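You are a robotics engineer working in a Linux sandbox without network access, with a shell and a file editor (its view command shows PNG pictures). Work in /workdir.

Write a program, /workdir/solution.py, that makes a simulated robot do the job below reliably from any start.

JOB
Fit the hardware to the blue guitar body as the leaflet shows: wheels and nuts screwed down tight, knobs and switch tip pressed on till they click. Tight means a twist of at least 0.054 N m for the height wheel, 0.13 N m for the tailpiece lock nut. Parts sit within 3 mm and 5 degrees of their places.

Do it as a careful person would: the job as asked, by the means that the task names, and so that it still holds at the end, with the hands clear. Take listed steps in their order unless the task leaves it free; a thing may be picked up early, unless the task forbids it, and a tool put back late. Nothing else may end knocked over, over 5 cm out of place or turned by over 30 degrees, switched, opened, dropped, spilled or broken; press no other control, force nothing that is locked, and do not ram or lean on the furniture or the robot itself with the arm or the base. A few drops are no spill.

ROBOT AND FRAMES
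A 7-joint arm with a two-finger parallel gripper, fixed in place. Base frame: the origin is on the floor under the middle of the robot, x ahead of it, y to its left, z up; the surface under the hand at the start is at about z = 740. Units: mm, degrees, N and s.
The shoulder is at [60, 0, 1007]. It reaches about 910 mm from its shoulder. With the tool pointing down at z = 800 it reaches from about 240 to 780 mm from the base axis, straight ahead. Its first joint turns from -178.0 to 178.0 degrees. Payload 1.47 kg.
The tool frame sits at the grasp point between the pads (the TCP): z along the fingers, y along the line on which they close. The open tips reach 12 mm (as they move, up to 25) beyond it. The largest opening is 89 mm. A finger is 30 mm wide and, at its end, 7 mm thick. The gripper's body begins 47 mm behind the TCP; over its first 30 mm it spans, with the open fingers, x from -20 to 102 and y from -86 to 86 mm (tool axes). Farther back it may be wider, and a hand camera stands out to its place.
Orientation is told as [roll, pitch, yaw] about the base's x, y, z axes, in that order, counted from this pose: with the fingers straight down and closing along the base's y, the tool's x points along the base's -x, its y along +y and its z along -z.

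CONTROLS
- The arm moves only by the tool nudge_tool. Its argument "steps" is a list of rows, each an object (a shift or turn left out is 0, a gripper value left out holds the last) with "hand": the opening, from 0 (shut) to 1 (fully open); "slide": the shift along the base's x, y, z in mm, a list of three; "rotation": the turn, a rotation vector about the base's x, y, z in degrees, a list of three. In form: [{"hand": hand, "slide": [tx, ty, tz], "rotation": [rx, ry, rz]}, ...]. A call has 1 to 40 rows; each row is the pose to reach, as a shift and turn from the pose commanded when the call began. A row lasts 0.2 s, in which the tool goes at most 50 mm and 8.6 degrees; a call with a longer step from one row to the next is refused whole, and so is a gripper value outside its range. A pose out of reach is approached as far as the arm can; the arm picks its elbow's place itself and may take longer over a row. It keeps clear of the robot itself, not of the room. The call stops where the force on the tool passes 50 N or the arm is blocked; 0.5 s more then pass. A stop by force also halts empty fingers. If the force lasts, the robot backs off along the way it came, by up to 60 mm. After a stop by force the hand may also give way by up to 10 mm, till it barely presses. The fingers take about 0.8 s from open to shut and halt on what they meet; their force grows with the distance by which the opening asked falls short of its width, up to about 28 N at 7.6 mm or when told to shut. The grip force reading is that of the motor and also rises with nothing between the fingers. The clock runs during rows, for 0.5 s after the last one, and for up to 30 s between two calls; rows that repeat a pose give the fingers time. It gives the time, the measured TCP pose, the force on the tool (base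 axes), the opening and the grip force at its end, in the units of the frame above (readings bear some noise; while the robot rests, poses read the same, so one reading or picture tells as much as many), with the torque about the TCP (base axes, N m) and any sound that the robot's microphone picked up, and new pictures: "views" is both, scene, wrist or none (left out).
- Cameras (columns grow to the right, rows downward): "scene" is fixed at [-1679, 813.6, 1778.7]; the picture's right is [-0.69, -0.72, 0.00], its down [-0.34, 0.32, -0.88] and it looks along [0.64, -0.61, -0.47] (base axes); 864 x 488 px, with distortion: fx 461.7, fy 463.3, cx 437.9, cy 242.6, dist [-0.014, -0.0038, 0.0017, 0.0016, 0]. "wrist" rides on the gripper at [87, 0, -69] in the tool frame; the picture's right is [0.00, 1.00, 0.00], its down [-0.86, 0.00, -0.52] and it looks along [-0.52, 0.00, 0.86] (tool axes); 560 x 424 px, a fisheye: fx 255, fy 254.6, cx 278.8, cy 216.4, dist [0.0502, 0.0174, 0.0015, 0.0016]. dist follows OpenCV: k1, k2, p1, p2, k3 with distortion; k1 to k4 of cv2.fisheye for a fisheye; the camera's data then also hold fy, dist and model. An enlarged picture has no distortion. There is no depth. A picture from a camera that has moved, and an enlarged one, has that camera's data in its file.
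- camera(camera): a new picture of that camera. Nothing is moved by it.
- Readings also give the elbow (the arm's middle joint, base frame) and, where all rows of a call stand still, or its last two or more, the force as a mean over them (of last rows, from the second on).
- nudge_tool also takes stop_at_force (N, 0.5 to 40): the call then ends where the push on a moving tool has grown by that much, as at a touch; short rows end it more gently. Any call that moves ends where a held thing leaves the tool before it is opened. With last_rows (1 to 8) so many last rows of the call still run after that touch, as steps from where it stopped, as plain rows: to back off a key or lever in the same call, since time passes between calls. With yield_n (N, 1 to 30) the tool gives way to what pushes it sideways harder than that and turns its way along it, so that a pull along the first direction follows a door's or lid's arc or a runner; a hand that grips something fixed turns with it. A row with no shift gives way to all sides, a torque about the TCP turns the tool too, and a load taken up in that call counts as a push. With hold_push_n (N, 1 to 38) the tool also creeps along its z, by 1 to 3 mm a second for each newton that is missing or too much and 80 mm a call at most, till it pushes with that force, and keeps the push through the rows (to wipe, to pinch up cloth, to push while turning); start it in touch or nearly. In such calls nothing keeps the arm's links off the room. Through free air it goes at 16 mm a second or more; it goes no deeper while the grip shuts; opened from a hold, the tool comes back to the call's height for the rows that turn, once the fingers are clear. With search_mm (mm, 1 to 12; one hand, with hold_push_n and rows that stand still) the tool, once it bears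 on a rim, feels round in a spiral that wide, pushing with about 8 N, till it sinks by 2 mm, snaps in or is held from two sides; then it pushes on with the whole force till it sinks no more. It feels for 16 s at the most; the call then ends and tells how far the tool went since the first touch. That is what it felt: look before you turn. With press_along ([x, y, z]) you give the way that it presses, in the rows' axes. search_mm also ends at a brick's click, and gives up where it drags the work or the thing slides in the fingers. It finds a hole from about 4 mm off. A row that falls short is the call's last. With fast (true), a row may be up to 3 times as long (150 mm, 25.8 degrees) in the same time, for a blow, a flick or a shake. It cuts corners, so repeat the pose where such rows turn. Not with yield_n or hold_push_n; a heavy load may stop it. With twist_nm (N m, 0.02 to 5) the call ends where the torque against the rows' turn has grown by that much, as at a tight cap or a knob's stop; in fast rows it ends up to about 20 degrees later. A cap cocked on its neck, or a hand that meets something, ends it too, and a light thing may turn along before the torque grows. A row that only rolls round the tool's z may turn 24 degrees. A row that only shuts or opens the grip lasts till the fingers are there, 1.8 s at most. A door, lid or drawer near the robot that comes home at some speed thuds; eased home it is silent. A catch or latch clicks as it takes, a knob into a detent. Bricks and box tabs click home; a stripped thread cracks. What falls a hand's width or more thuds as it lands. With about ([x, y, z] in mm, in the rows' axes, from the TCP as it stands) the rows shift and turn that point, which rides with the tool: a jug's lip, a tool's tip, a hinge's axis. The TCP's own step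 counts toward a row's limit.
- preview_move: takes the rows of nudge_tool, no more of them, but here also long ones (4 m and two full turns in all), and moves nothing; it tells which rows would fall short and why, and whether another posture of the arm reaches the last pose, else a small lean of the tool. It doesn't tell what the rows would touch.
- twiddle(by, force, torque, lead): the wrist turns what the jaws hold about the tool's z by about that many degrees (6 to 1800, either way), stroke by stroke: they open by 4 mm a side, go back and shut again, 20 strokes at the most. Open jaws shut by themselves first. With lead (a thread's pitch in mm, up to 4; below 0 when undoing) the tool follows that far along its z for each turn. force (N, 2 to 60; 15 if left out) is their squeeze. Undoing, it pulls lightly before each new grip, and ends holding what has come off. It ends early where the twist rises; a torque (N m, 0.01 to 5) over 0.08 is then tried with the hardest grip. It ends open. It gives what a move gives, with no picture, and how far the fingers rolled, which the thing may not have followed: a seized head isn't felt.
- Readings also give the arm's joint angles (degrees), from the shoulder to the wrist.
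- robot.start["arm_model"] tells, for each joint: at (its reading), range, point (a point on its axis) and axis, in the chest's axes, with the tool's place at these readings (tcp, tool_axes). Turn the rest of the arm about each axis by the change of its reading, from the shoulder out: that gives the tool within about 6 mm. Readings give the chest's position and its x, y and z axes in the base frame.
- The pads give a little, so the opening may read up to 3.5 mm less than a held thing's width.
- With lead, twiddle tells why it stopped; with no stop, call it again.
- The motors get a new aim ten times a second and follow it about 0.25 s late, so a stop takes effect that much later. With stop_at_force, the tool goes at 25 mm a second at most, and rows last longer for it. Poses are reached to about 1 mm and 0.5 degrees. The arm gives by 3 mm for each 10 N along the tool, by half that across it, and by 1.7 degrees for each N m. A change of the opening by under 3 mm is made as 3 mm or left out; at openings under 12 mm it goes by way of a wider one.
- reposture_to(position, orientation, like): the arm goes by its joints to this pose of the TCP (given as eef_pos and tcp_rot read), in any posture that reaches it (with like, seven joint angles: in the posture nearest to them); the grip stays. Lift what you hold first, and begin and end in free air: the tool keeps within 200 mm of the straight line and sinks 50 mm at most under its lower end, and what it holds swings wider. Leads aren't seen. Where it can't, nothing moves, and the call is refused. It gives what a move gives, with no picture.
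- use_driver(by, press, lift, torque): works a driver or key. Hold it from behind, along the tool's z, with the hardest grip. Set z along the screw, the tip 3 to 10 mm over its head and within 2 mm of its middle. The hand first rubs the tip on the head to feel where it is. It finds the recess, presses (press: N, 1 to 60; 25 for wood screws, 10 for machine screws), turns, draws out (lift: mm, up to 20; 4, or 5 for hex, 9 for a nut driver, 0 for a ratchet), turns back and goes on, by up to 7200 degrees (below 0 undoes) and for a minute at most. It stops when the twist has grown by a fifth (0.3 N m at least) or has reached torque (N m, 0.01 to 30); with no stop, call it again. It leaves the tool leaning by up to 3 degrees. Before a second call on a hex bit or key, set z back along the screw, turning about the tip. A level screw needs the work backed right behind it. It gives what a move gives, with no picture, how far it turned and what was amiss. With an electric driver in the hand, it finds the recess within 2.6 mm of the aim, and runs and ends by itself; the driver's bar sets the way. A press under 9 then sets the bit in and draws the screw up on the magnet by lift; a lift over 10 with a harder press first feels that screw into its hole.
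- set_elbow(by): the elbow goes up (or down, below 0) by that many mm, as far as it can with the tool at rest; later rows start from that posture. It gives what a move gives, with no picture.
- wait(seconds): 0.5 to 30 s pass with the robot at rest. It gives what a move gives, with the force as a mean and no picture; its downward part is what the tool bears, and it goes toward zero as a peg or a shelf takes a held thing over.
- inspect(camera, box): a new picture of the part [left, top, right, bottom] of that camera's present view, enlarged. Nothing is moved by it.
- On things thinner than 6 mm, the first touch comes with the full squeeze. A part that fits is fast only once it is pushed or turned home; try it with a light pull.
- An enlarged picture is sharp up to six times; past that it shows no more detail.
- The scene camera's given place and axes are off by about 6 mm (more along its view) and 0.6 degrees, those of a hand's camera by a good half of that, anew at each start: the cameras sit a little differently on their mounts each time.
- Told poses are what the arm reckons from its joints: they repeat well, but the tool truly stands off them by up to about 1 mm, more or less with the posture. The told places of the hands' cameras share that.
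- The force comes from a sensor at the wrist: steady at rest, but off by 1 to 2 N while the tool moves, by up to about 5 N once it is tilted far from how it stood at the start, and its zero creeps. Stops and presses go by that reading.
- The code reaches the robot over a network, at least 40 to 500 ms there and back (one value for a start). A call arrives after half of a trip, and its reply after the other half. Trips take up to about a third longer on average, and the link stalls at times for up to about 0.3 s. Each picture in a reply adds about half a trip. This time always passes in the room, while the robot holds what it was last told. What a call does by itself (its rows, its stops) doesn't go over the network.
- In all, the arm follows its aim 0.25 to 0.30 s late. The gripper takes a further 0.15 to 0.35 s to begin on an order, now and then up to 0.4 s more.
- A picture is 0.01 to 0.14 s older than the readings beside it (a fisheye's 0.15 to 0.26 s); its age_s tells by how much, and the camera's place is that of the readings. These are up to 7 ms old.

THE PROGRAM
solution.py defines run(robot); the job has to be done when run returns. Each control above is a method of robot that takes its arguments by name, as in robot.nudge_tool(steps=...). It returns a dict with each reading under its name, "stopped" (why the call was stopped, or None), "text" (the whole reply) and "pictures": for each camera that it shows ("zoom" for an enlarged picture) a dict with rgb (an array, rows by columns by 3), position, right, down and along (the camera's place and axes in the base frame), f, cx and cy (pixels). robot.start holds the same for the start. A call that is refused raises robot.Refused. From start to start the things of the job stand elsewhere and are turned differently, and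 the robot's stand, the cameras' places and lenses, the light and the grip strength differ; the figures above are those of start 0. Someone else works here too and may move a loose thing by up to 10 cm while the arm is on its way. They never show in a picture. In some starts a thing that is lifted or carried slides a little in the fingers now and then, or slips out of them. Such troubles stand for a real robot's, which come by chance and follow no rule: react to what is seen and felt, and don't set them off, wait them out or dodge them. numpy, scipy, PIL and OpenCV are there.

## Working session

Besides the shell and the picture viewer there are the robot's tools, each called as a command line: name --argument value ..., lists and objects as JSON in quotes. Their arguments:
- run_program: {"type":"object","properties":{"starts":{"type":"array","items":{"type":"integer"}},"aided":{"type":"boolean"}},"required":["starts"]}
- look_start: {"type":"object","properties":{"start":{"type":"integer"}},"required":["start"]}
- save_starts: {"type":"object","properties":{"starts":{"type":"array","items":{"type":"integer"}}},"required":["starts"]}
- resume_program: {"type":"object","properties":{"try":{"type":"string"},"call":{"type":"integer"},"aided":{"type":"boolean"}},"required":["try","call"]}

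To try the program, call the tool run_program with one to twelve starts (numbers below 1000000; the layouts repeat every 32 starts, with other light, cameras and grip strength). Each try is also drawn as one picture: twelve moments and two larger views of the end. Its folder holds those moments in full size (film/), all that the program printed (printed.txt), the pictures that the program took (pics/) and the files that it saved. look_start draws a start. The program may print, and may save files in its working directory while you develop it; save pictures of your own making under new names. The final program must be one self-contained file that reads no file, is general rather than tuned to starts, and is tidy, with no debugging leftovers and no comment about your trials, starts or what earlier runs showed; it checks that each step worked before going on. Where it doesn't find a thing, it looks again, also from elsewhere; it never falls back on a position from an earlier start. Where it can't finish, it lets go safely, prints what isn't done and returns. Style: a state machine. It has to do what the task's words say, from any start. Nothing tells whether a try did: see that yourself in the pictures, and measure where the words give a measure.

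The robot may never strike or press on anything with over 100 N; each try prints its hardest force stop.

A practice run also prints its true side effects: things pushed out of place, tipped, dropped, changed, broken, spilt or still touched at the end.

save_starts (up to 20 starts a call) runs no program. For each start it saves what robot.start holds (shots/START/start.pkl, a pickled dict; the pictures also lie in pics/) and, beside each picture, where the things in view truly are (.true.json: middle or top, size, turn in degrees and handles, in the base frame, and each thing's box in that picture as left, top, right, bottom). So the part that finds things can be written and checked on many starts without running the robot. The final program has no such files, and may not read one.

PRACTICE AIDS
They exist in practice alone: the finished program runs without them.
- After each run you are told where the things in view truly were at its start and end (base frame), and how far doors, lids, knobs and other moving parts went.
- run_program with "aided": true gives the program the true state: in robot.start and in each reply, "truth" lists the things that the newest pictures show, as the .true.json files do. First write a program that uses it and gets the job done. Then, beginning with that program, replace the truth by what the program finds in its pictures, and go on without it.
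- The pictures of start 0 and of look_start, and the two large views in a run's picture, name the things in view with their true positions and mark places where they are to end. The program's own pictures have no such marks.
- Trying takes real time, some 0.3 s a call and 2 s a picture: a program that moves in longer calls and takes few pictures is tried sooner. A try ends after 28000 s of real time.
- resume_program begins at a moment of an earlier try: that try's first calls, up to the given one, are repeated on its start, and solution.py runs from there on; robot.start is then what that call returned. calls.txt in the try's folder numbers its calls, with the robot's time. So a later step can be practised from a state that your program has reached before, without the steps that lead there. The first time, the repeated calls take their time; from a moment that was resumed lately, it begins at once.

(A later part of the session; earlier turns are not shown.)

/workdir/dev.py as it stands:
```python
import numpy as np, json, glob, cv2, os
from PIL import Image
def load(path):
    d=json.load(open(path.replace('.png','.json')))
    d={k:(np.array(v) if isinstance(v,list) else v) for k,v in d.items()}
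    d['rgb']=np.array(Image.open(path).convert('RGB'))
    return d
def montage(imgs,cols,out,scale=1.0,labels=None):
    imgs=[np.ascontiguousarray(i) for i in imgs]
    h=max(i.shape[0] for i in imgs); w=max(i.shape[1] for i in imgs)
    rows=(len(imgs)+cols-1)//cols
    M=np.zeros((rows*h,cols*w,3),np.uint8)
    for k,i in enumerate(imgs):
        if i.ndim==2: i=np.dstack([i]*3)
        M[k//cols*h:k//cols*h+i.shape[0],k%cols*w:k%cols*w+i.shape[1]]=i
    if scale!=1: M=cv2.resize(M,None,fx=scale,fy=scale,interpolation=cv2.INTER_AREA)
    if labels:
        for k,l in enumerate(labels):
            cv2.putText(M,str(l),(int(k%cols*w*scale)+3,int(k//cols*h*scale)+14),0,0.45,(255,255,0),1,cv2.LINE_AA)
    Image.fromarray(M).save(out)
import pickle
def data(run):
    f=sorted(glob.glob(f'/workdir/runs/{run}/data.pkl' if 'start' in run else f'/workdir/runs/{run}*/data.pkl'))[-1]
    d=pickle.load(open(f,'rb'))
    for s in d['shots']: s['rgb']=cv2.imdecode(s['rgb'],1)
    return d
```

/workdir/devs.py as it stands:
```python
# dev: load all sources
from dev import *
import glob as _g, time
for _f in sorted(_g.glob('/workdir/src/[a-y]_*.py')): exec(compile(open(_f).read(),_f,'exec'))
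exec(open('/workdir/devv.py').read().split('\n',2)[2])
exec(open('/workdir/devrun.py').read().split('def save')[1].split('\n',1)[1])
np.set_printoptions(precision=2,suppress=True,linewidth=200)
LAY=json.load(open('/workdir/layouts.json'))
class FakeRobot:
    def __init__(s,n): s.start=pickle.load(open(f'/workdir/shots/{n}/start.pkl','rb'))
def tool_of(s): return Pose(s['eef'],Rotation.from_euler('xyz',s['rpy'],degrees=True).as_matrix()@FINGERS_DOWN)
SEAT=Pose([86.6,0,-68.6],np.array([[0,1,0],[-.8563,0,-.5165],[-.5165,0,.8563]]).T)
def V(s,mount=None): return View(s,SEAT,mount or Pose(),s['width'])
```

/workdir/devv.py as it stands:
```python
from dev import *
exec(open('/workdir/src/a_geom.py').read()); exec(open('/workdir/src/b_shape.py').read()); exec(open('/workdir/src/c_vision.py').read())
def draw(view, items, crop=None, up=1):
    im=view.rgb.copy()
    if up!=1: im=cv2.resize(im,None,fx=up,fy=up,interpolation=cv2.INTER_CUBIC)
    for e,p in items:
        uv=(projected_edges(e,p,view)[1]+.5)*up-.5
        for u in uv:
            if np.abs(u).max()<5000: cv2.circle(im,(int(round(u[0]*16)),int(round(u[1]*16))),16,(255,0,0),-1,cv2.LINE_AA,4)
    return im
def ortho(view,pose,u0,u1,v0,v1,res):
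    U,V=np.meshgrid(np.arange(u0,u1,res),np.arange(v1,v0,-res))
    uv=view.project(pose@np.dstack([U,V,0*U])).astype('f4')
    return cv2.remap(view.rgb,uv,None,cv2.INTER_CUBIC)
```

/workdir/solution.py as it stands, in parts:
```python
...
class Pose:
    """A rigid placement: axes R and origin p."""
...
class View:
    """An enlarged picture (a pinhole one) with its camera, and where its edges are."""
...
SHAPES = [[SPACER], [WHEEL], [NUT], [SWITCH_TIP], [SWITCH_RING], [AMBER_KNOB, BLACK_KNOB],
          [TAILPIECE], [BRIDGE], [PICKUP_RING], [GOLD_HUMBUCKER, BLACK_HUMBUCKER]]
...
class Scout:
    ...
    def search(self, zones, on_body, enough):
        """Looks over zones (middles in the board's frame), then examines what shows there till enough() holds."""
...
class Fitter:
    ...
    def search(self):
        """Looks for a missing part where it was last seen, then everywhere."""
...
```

run_program --starts '[12]' --aided true

```text
start 12: the program ran to its end; ended at 2338 s after 828 calls; force stops 0; side effects: none; picture: runs/025_start12/film.png
truly, at the start (base frame, mm): gold humbucker middle [527.0, 368.0, 766.0], turned -156.0 degrees; pickup ring middle [436.0, 340.0, 764.0], turned -90.0 degrees; black humbucker middle [551.0, 260.0, 766.0], turned -90.0 degrees; pickup ring middle [436.0, 260.0, 764.0], turned -90.0 degrees; saddle bridge middle [319.0, 354.0, 760.0], turned 31.0 degrees; tailpiece middle [321.0, 270.0, 758.0], turned -90.0 degrees; tailpiece spacer middle [368.0, -340.0, 765.0], turned -90.0 degrees; tailpiece spacer middle [368.0, -395.0, 765.0], turned -90.0 degrees; switch ring middle [336.0, -465.0, 762.0], turned -90.0 degrees; height wheel middle [311.0, -340.0, 764.0], turned -90.0 degrees;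 tailpiece lock nut middle [326.0, -305.0, 758.0], turned 107.0 degrees; height wheel middle [311.0, -395.0, 764.0], turned -90.0 degrees; tailpiece lock nut middle [437.0, -385.0, 758.0], turned -40.0 degrees; amber speed knob middle [274.0, -402.0, 760.0], turned -1.0 degrees; amber speed knob middle [407.0, -332.0, 760.0], turned -46.0 degrees; black speed knob middle [455.0, -315.0, 760.0], turned -117.0 degrees
truly, at the end (base frame, mm): gold humbucker middle [436.0, 27.0, 794.0], turned -90.0 degrees; pickup ring middle [437.0, 26.0, 800.0], turned -90.0 degrees; black humbucker middle [436.0, -75.0, 794.0], turned -90.0 degrees; pickup ring middle [436.0, -75.0, 800.0], turned -90.0 degrees; saddle bridge middle [435.0, -119.0, 811.0], turned -90.0 degrees; tailpiece middle [435.0, -162.0, 810.0], turned -90.0 degrees; tailpiece spacer middle [477.0, -163.0, 801.0], turned -84.0 degrees; switch ring middle [520.0, 47.0, 798.0], turned -53.0 degrees; height wheel middle [473.0, -119.0, 801.0], turned -145.0 degrees; tailpiece lock nut middle [477.0, -163.0, 821.0], turned 63.0 degrees; height wheel middle [399.0, -119.0, 801.0], turned -79.0 degrees; tailpiece lock nut middle [395.0, -163.0, 821.0], turned -70.0 degrees; amber speed knob middle [360.0, -187.0, 806.0], turned 4.0 degrees; amber speed knob middle [348.0, -135.0, 806.0], turned -12.0 degrees; black speed knob middle [324.0, -217.0, 806.0], turned -62.0 degrees; black speed knob middle [308.0, -165.0, 806.0], turned 45.0 degrees

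    press touch 3.65
    press 20 3.05 [-0.5  1.7 -0.6] 1
[705 2104s] CHECK black knob
    check [0.27 0.15 0.39] 0.13 0.83 3
[714 2116s] LOCATE switch ring
[723 2130s] PICK switch ring
    before grasp [ 0.18  0.01 -0.  ] 0.95 225.00
    gripped 32.90 of 34.00 F [-0.1  1.9 -0.7] lean 0.00
[730 2148s] HOVER switch ring
    in hand [-0.12 -0.   -0.  ] [0.   0.01 0.  ] 0.83 free (array([ 0.02, -0.01, -0.13]), array([ 0.02,  0.39, -0.  ]))
    place [ 0.01 -0.01 -0.  ] 0.63 166.30
[732 2153s] INSERT switch ring
    poke (0, 0) off [-0.28  0.54 -0.  ]    touch 3.03 [-0.2  1.7 -0.9]    
    lowered 2.33 room 1.00 [-0.3  1.7 -0.4]
[738 2169s] CHECK switch ring
    check [-0.04  0.05  0.38] 0.21 0.82 3
[746 2181s] LOCATE switch tip
[746 2181s] PICK switch tip
    before grasp [-0.4  -0.22  0.  ] 0.88 46.90
    gripped 9.70 of 10.00 F [-0.3  2.2 -0.6] lean 50.00
[753 2203s] HOVER switch tip
    in hand [ 0.78 -0.15  0.  ] [ 0.01 -0.   -0.  ] 0.64 free (array([ 0.83, -0.29, -0.03]), array([ 0.01, -0.15, -0.  ]))
    place [ 0.44 -0.25 -0.33] 0.64 137.30
[756 2209s] INSERT switch tip
    poke (0, 0) off [-9.15 -0.35 -0.  ]    touch 22.49 [-0.2  1.7 -0.1]    push 22.31 [-0.5  0.8  2.5]    
    poke (1, 0) off [-0.86 -0.22 -0.  ]    touch 22.28 [-0.4  1.5  0.2]    push 22.07 [-0.5  2.  -0.6]    
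    poke (-1, 0) off [-3.49  0.72 -0.  ]    touch 22.05 [-0.4  1.4 -0.2]    push 21.83 [-0.4  1.6 -0.7]    
    poke (0, 1) off [-3.1  1.  -0. ]    touch 21.93 [-0.5  1.6  0.1]    push 21.85 [-0.5  1.6 -0.5]    
    poke (0, -1) off [-2.52 -0.54 -0.  ]    touch 21.81 [-0.2  1.8  0.2]    push 21.67 [-0.2  2.   1. ]    
    poke (1, 1) off [-1.97  0.75 -0.  ]    touch 21.61 [-0.5  1.7 -0.4]    push 21.65 [-0.9  2.  -0.7]    
    poke (-1, -1) off [-3.01 -1.15 -0.  ]    touch 21.68 [-0.5  1.6  0.1]    push 21.55 [0.8 1.1 6.3]    
    poke (1, -1) off [-0.94 -0.24 -0.  ]    touch 21.78 [-0.4  1.9 -0.5]    push 21.55 [0.8 1.6 2.2]    
    poke (-1, 1) off [-1.6  2.2 -0. ]    touch 21.64 [-0.4  1.9 -0.3]    push 21.57 [-1.1  2.7  2.5]    
    poke (2, 0) off [ 0.44 -0.   -0.  ]    touch 21.62 [-0.6  2.  -0.2]    push 21.41 [-0.7  2.1 -0.7]    
    poke (-2, 0) off [-4.55 -0.09 -0.  ]    touch 21.27 [-0.5  1.3 -0.7]    push 18.97 [-0.7 -1.3  2. ]    
    lowered 15.83 room 6.50 [-0.6 -0.6  0.2]
[810 2304s] PRESS switch tip
    press touch 16.70
    press 20 11.70 [-2.   1.3  2.2] 1
[817 2324s] CHECK switch tip
    check [ 0.09 -0.38 -0.64] 0.90 0.67 3
[827 2336s] INSPECT switch tip
```

```bash
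cd /workdir; ls runs/025_start12; W=170 ./pr 025 | sed 's/array//g' | head -175 | grep -v "LOCATE\|INSERT\|^ *$"
```

```text
calls.txt
ckpt.pkl
data.pkl
film
film.png
pics
printed.txt
solution.py
[0 0s] FIND_BODY 
[5 11s] TRUE_CAMERA 
[47 90s] SURVEY 
 black humbucker [-324.7 114.4 14. ] T0 0.75
 gold humbucker [-432.6 90.1 13.8] T0 0.81
 amber knob [267.5 -28.8 7.7] T0 0.77
 tailpiece [-334.5 -115.8 5.2] T0 0.84
 bridge [-418.4 -117.8 6.7] T0 0.69
 black knob [250.6 19.1 7.7] T0 0.82
 lock nut [320.5 1.3 5.7] T0 0.67
 amber knob [ 337.9 -161.6 7.9] T0 0.93
 black knob [108.3 188. -5.3] T0 0.85
 switch tip [366.6 -60.9 4.4] T87 0.80
 lock nut [ 240.8 -109.8 5.9] T0 0.63
[163 389s] PICK spacer
 before grasp [-0.24 -0.37 -0. ] 0.89 93.60
 gripped 12.70 of 13.00 F [0.6 0.5 0.1] lean 0.00
[169 408s] HOVER spacer
 in hand [-0.43 -0.03 0. ] [-0. 0.01 -0. ] 0.78 free (([-1.2 , -0.02, 0.89]), ([-0.01, 0.56, 0. ]))
 place [ 0.13 -0.13 0. ] 0.87 81.10
 poke (0, 0) off [ 0.97 -0.21 -0. ] touch 23.13 [0.2 0.7 0.3] 
 lowered 1.03 room 22.50 [0.2 0.7 0.1]
[178 428s] CHECK spacer
 check [-0.36 -0.07 0.1 ] 0.29 0.73 3
[192 449s] PICK spacer
 before grasp [ 0.16 -0.14 -0. ] 0.89 93.60
 gripped 12.70 of 13.00 F [0.3 0.7 0.3] lean 0.00
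[198 467s] HOVER spacer
 in hand [-0.38 0.05 0. ] [-0. 0. 0.] 0.77 free (([-1.21, 0.02, 0.93]), ([-0. , 0.29, 0. ]))
 place [-0.18 0.01 -0. ] 0.88 81.40
 poke (0, 0) off [-0.05 -0.08 -0. ] touch 22.12 [ 0.4 0.6 -0.1] 
 lowered 0.72 room 22.50 [0.5 0.7 0.2]
[207 488s] CHECK spacer
 check [-0.15 0.46 0.43] 0.23 0.75 3
[222 511s] PICK height wheel
 before grasp [-0.2 0.07 0. ] 0.54 136.00
 gripped 16.70 of 17.70 F [0.6 1.2 0.1] lean 0.00
[228 531s] RESTAGE height wheel
 set down short 0.46 lean 0.00 T 5.30 [305.11 65.17 25.74]
[239 554s] PICK height wheel
 before grasp [-0.23 0.15 0. ] 0.51 135.00
 gripped 16.70 of 17.70 F [0.6 1.1 0. ] lean 0.00
[245 571s] RESTAGE height wheel
 set down short 0.80 lean 0.00 T 5.47 [304.91 64.93 25.9 ]
[256 594s] PICK height wheel
 before grasp [-0.11 -0.08 -0. ] 0.53 133.00
 gripped 18.10 of 17.70 F [ 0.4 1.3 -0.1] lean 0.00
[262 613s] RESTAGE height wheel
 set down short 0.68 lean 0.00 T 5.06 [305.1 65.15 26.43]
[273 636s] PICK height wheel
 before grasp [-0.05 -0.02 0. ] 0.58 133.00
 gripped 17.70 of 17.70 F [ 0.6 1.3 -0.4] lean 0.00
[279 653s] HOVER height wheel
 in hand [-0.36 0.09 0. ] [0. 0.01 0. ] 0.60 free (([-0.54, 0.09, 0.24]), ([ 0.01, 0.99, -0. ]))
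 place [-0.51 0.16 -0. ] 0.89 60.50
 poke (0, 0) off [ 0.02 -0.46 -0. ] touch 15.30 [ 0.4 1.5 -0.4] 
 lowered 3.20 room 16.00 [0.3 1.7 0.2]
[286 668s] SCREW height wheel
 twiddle 3.00 0 None ['fingers rolled: 1050.0'] 148.40
 twiddle 1.00 0 None ['fingers rolled: 360.0'] -0.40
 twiddle 1.00 0 the twist at the wrist rose to the torque asked for ['fingers rolled: 11.0'] 24.50
 twiddle 1.00 0 the twist at the wrist rose to the torque asked for ['fingers rolled: 1.0'] 16.40
[297 801s] CHECK height wheel
 check [0.17 0.49 0.12] 0.42 0.46 3
[313 825s] PICK height wheel
 before grasp [-0.06 0.03 0. ] 0.57 135.00
 gripped 17.70 of 17.70 F [ 0.5 1.1 -0.5] lean 0.00
[320 843s] HOVER height wheel
 in hand [-0.95 0.01 -0. ] [-0. -0.01 0. ] 0.54 free (([-1.38, 0.06, 0.12]), ([-0. , -0.25, -0. ]))
 place [ 0.34 -0.1 -0. ] 0.87 61.50
 poke (0, 0) off [-0.49 0.09 -0. ] touch 16.21 [ 0.3 1. -0.3] 
 lowered 2.31 room 17.00 [0.1 1.2 0.1]
[327 858s] SCREW height wheel
 twiddle 3.00 0 None ['fingers rolled: 1050.0'] 149.90
 twiddle 1.00 0 None ['fingers rolled: 360.0'] 1.40
 twiddle 1.00 0 the twist at the wrist rose to the torque asked for ['fingers rolled: 41.0'] -13.20
 twiddle 1.00 0.00 the twist at the wrist rose to the torque asked for ['fingers rolled: 1.0'] 4.50
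[338 992s] CHECK height wheel
 check [ 0.21 0.09 -0.05] 0.39 0.47 3
[345 1001s] PICK tailpiece
 before grasp [ 0.33 0.11 -0. ] 0.81 386.00
 gripped 18.10 of 17.80 F [0.4 0.7 0. ] lean 0.00
[352 1020s] HOVER tailpiece
 in hand [-0.5 -0.13 -0. ] [-0. 0.03 0.13] 0.48 free (([ 0.44, -0.11, -1.37]), ([-0.01, 0.67, 0.09]))
 place [-0.07 -0.07 -0. ] 0.70 105.00
 poke (0, 0) off [-0.29 0.01 -0. ] touch 22.56 [ 0.3 0.9 -0.9] 
 lowered 6.96 room 15.50 [ 0.1 0.9 -0.8]
[361 1040s] CHECK tailpiece
 check [-0.31 -0.02 0.03] 1.51 0.78 3
[368 1053s] PICK bridge
 before grasp [-0.43 0.03 0. ] 0.66 496.08
 gripped 12.70 of 12.80 F [ 0.2 1.2 -0.3] lean 0.00
[376 1078s] HOVER bridge
 in hand [ 0.23 0.01 -0. ] [-0. -0.01 0.01] 0.60 free (([ 0.84, -0.02, -0.68]), ([-0. , 0.37, -0.04]))
 place [ 0.14 0.12 -0. ] 0.89 78.20
 poke (0, 0) off [ 0.09 0.13 -0. ] touch 15.48 [ 0.2 1.2 -0.7] 
 lowered 6.88 room 9.50 [-0.5 1.3 2.4]
[385 1101s] CHECK bridge
 check [0.44 0.1 0.42] 0.56 0.69 3
[392 1112s] PICK lock nut
 before grasp [ 0.03 -0.11 0. ] 0.75 164.50
 gripped 16.70 of 16.70 F [ 0.1 1.1 -0.2] lean 0.00
[398 1130s] HOVER lock nut
 in hand [-0.98 0.05 -0. ] [ 0. -0. 0.] 0.69 free (([-0.64, 0.06, -0.58]), ([-0. , -0.66, 0. ]))
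 place [-0.17 0.22 0. ] 0.72 40.40
 poke (0, 0) off [-0.36 -0.49 -0. ] touch 24.60 [ 0.2 1.4 -0.2] 
 lowered 24.60 room 7.00 [-0.1 1.3 0.7]
[404 1141s] SCREW lock nut
 twiddle 3.00 20.70 None ['fingers rolled: 1050.0'] 148.80
 twiddle 2.70 19.00 None ['fingers rolled: 972.0'] 71.30
 twiddle 1.00 18.60 the twist at the wrist rose to the torque asked for ['fingers rolled: 163.0'] 23.70
 twiddle 1.00 18.60 the twist at the wrist rose to the torque asked for ['fingers rolled: 22.0'] 29.20
[415 1321s] CHECK lock nut
 check [0.11 0.06 0.23] 0.83 0.66 3
[422 1331s] PICK lock nut
 before grasp [ 0.08 -0.01 0. ] 0.76 159.50
 gripped 16.70 of 16.70 F [-0.1 1.2 -0.4] lean 0.00
[429 1349s] HOVER lock nut
 in hand [-0.1 0.01 0. ] [-0.01 -0.01 -0. ] 0.67 free (([-0.25, -0. , 0.08]), ([-0.01, -0.33, -0. ]))
 place [-0.12 0.2 -0. ] 0.76 41.40
 poke (0, 0) off [ 0.16 -0.11 -0. ] touch 25.47 [-0.2 1.9 -0.6] push 24.47 [0.5 2.1 3.3] 
 lowered 24.47 room 6.50 [ 0.4 1.3 -0.2]
[436 1362s] SCREW lock nut
 twiddle 3.00 20.07 None ['fingers rolled: 1050.0'] 150.00
 twiddle 2.07 18.50 None ['fingers rolled: 744.0'] 25.00
 twiddle 1.00 18.50 None ['fingers rolled: 360.0'] 1.60
 twiddle 1.00 18.50 the twist at the wrist rose to the torque asked for ['fingers rolled: 11.0'] 23.40
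 twiddle 1.00 18.50 the twist at the wrist rose to the torque asked for ['fingers rolled: 21.0'] 25.50
[449 1548s] CHECK lock nut
 check [ 0.14 -0.05 0.77] 1.43 0.66 3
[456 1557s] PICK black humbucker
 before grasp [-0.2 0.27 -0. ] 0.83 611.20
 gripped 38.00 of 37.90 F [ 0. 2.1 -0.7] lean 0.00
[462 1575s] HOVER black humbucker
 in hand [-0.31 -0.03 0.01] [-0.02 0.02 -0.01] 0.85 free (([-0.57, -0.01, 0.25]), ([-0.05, -0.08, -0.03]))
 place [ 0.2 -0. -0. ] 0.79 36.00
 poke (0, 0) off [-0.56 -0.34 -0. ] touch -3.66 [ 0.2 2. -2.3] 
 lowered -14.96 room 11.50 [-0.4 2.1 -0.8]
[471 1598s] CHECK black humbucker
 check [-0.03 0.02 1.33] 0.54 0.82 3
[478 1610s] PICK gold humbucker
 before grasp [-0.05 0.09 0. ] 0.77 576.00
 gripped 69.90 of 69.90 F [ 0.1 1.9 -1. ] lean 0.00
[485 1629s] HOVER gold humbucker
 in hand [-0.22 -0.08 -0. ] [ 0.05 -0.05 -0.04] 0.80 free (([-0.1 , -0.07, -0.2 ]), ([ 0.05, -0.24, -0.01]))
 place [-0.12 0.15 -0. ] 0.86 57.00
 poke (0, 0) off [ 0.4 0.13 -0. ] touch -4.16 [-0.1 1.9 -2.6] 
 lowered -15.26 room 11.50 [ 0.2 1.6 -1.6]
[495 1653s] CHECK gold humbucker
 check [0.24 0.37 1.45] 0.05 0.92 3
[513 1681s] PICK pickup ring
```

View /workdir/runs/025_start12/film.png

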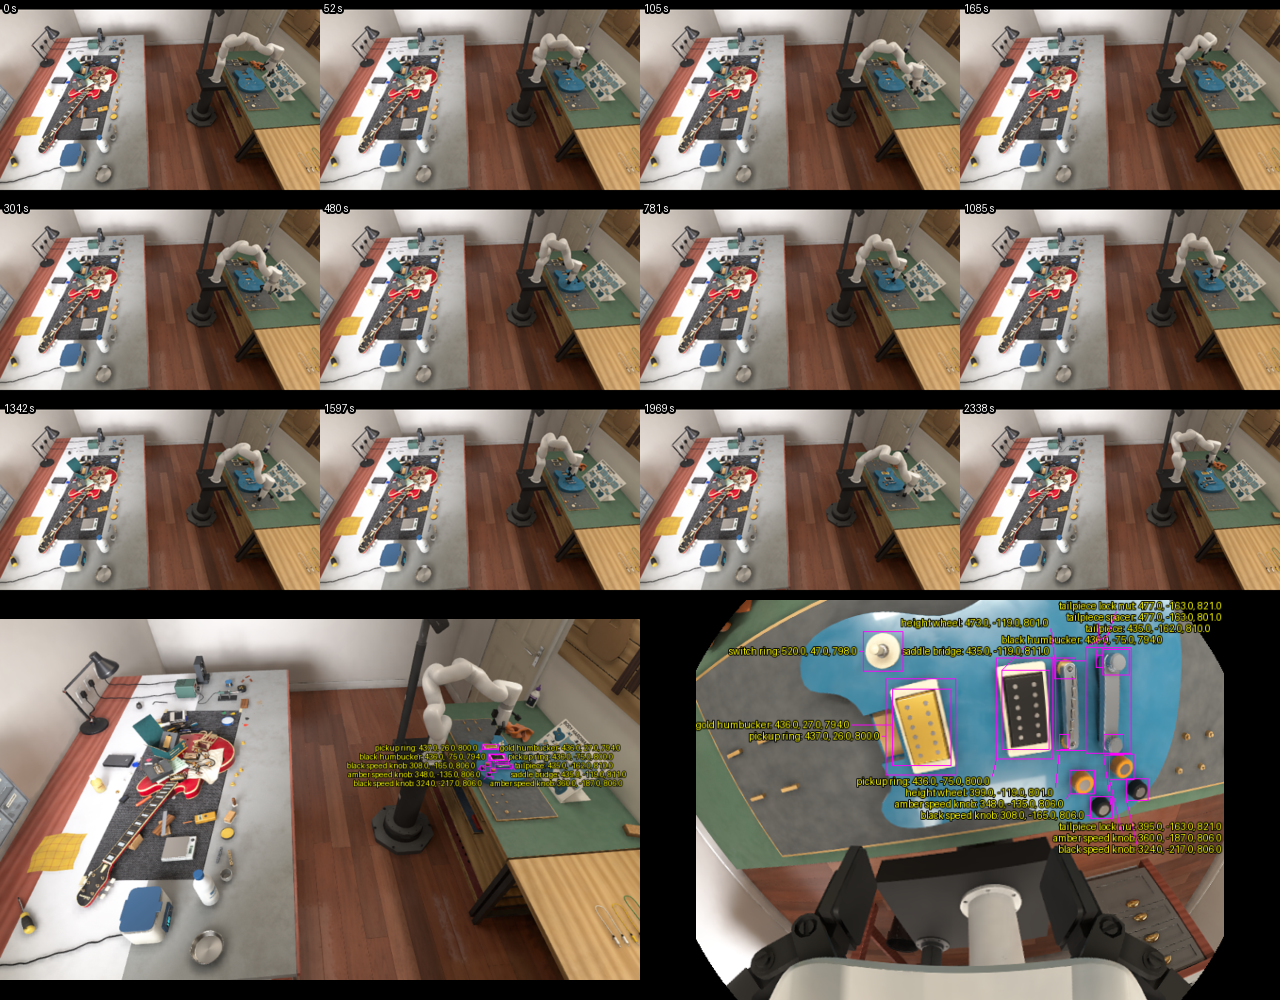

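```bash
cd /workdir; ls -la --time-style=full-iso runs/025_start12/solution.py runs/025_start12/printed.txt runs/025_start12/calls.txt solution.py | cut -c30-; W=150 ./pr 025 | sed 's/array//g' | sed -n '176,262p' | grep -v "LOCATE\|INSERT\|^ *$\|before\|gripped\|PICK\|HOVER\|PRESS"; cat > t_over.py <<'E'
from devs import *
import sys
# t_over.py run pattern [max] : overlays of recorded fits
d=data(sys.argv[1]); K={k.name:k for ks in SHAPES for k in ks}; M=Pose(*d['mount']); S=Pose(*d['seat']); ims=[]; lab=[]
for i,name,p,R in d['over']:
    s=d['shots'][i]
    if re.search(sys.argv[2],s['tag']):
        v=View(s,S,M,s['width']); ims.append(draw(v,[(K[name].edges,Pose(p,R))])); lab.append(f"{s['call']} {s['tag']}")
n=int(sys.argv[3]) if len(sys.argv)>3 else 6
montage(ims[-n:],min(n,4),'/tmp/o.png',min(1,3/min(n,4))*0.8,lab[-n:])
E
sed -i 's/^import glob as _g, time/import glob as _g, time, re/' devs.py; python3 - <<'E'
s=open('/workdir/devs.py').read()
s=s.replace("exec(open('/workdir/devrun.py').read().split('def save')[1].split('\\n',1)[1])","exec([l for l in open('/workdir/devrun.py') if l.startswith('KINDS')][0])")
open('/workdir/devs.py','w').write(s)
E
./py t_over.py 025 'wheel|tip' 6
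```

```text
62 1970-01-01 00:00:00.000000000 +0000 runs/025_start12/calls.txt
67 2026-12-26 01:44:46.489521119 +0000 runs/025_start12/printed.txt
25 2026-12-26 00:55:17.311693086 +0000 runs/025_start12/solution.py
25 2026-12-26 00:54:36.223427415 +0000 solution.py
 in hand [-0.1 -0.06 -0.01] [ 0.03 -0.24 0.25] 0.70 free (([ 0.16, -0.04, -0.42]), ([ 0.09, -0.21, 0.28]))
 place [ 5.48 -4.89 -0.03] 0.22 23.80
 in hand [-0.14 -0.03 -0.01] [ 0.06 -0.17 -0.04] 0.70 free (([ 0.02, -0.02, -0.25]), ([ 0.1 , -0.12, -0.01]))
 place [-2.43 -2.03 -0. ] 0.17 1.00
 poke (0, 0) off [-0.11 -0.13 -0. ] touch 5.35 [ 0. 1.5 -1. ] 
 lowered 5.35 room 0.00 [ 0. 1.5 -1. ]
[535 1727s] CHECK pickup ring
 check [0.28 0.34 0.14] 0.61 0.85 3
 in hand [-0.03 -0.21 -0. ] [ 0.04 -0.03 0.14] 0.62 free (([ 0.01, -0.23, -0.11]), ([ 0.08, -0.06, 0.12]))
 place [ 5.64 -4.92 0.01] 0.25 24.80
 in hand [-0.13 -0.04 -0. ] [ 0.04 -0.02 0. ] 0.60 free (([-0.13, -0.05, -0.1 ]), ([ 0.09, -0.09, -0.03]))
 place [ 5.55 -4.77 0.03] 0.23 24.80
 poke (0, 0) off [ 0.92 -0.07 -0. ] touch 6.52 [ 0.2 1.4 -0.8] push 4.32 [ 0.2 1.5 -0.8] 
 lowered 1.22 room 4.50 [ 0.3 2. -0.3]
[572 1800s] CHECK pickup ring
 check [0.71 0.58 0.08] 1.43 0.85 3
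 in hand [-0.19 -0. 0. ] [-0.01 0.01 -0. ] 0.95 free (([-0.36, 0. , 0.18]), ([-0.01, 0.03, -0. ]))
 place [0.21 0.14 0. ] 0.78 54.00
 poke (0, 0) off [-0.15 -0.28 -0. ] touch 10.49 [ 0.2 1.6 -0.5] push 8.19 [ 0. 1.5 -0.6] 
 lowered 3.59 room 6.50 [-0.1 1.7 0.1]
 press touch 3.95
 press 20 3.15 [ 0.1 1.4 -0.8] 1
[601 1866s] CHECK amber knob
 check [-0.23 -0.15 0.37] 0.26 0.88 3
 in hand [ 0.58 -0.11 0. ] [-0.01 0.02 0. ] 0.86 free (([-0.54, -0.04, 1.21]), ([-0.06, -0.16, -0. ]))
 place [-0.05 -0.2 0. ] 0.73 52.00
 poke (0, 0) off [ 0.06 0.61 -0. ] touch 7.61 [ 0. 1.7 -0.5] 
 lowered 4.81 room 6.00 [-0.4 1.7 0.7]
 press touch 3.74
 press 20 2.44 [ 0.1 1.6 -0.7] 1
[629 1928s] CHECK amber knob
 check [ 0.24 -0.24 0.33] 0.15 0.84 3
[643 1958s] RESTAGE black knob
 set down short 1.51 lean 0.00 T 0.10 [264.42 88.38 26.49]
 in hand [-0.64 -0.08 -0. ] [-0.05 -0.02 0. ] 0.92 free (([-0.7 , -0.07, 0. ]), ([-0.1 , -0.36, -0. ]))
 place [-0.34 0.07 -0. ] 0.81 52.00
 poke (0, 0) off [ 0.47 -0.31 -0. ] touch 8.43 [ 0. 2. -0.9] 
 lowered 3.83 room 7.00 [-0.4 2. 0.1]
 press touch 3.57
 press 20 2.87 [-0.1 1.8 -0.8] 1
[674 2034s] CHECK black knob
 check [0.22 0.24 0.03] 0.33 0.86 3
 in hand [-1.14 -0.02 -0.01] [ 0.01 -0.02 -0. ] 0.89 free (([-0.59, -0.01, -0.66]), ([ 0.01, -0.24, 0. ]))
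 place [-0.01 -0.04 0. ] 0.77 53.00
 poke (0, 0) off [ 0.24 0.1 -0. ] touch 9.67 [-0.3 1.9 -0.3] push 7.18 [-0.1 2.1 -0.5] 
 lowered 2.68 room 5.50 [-1. 2.4 2. ]
```

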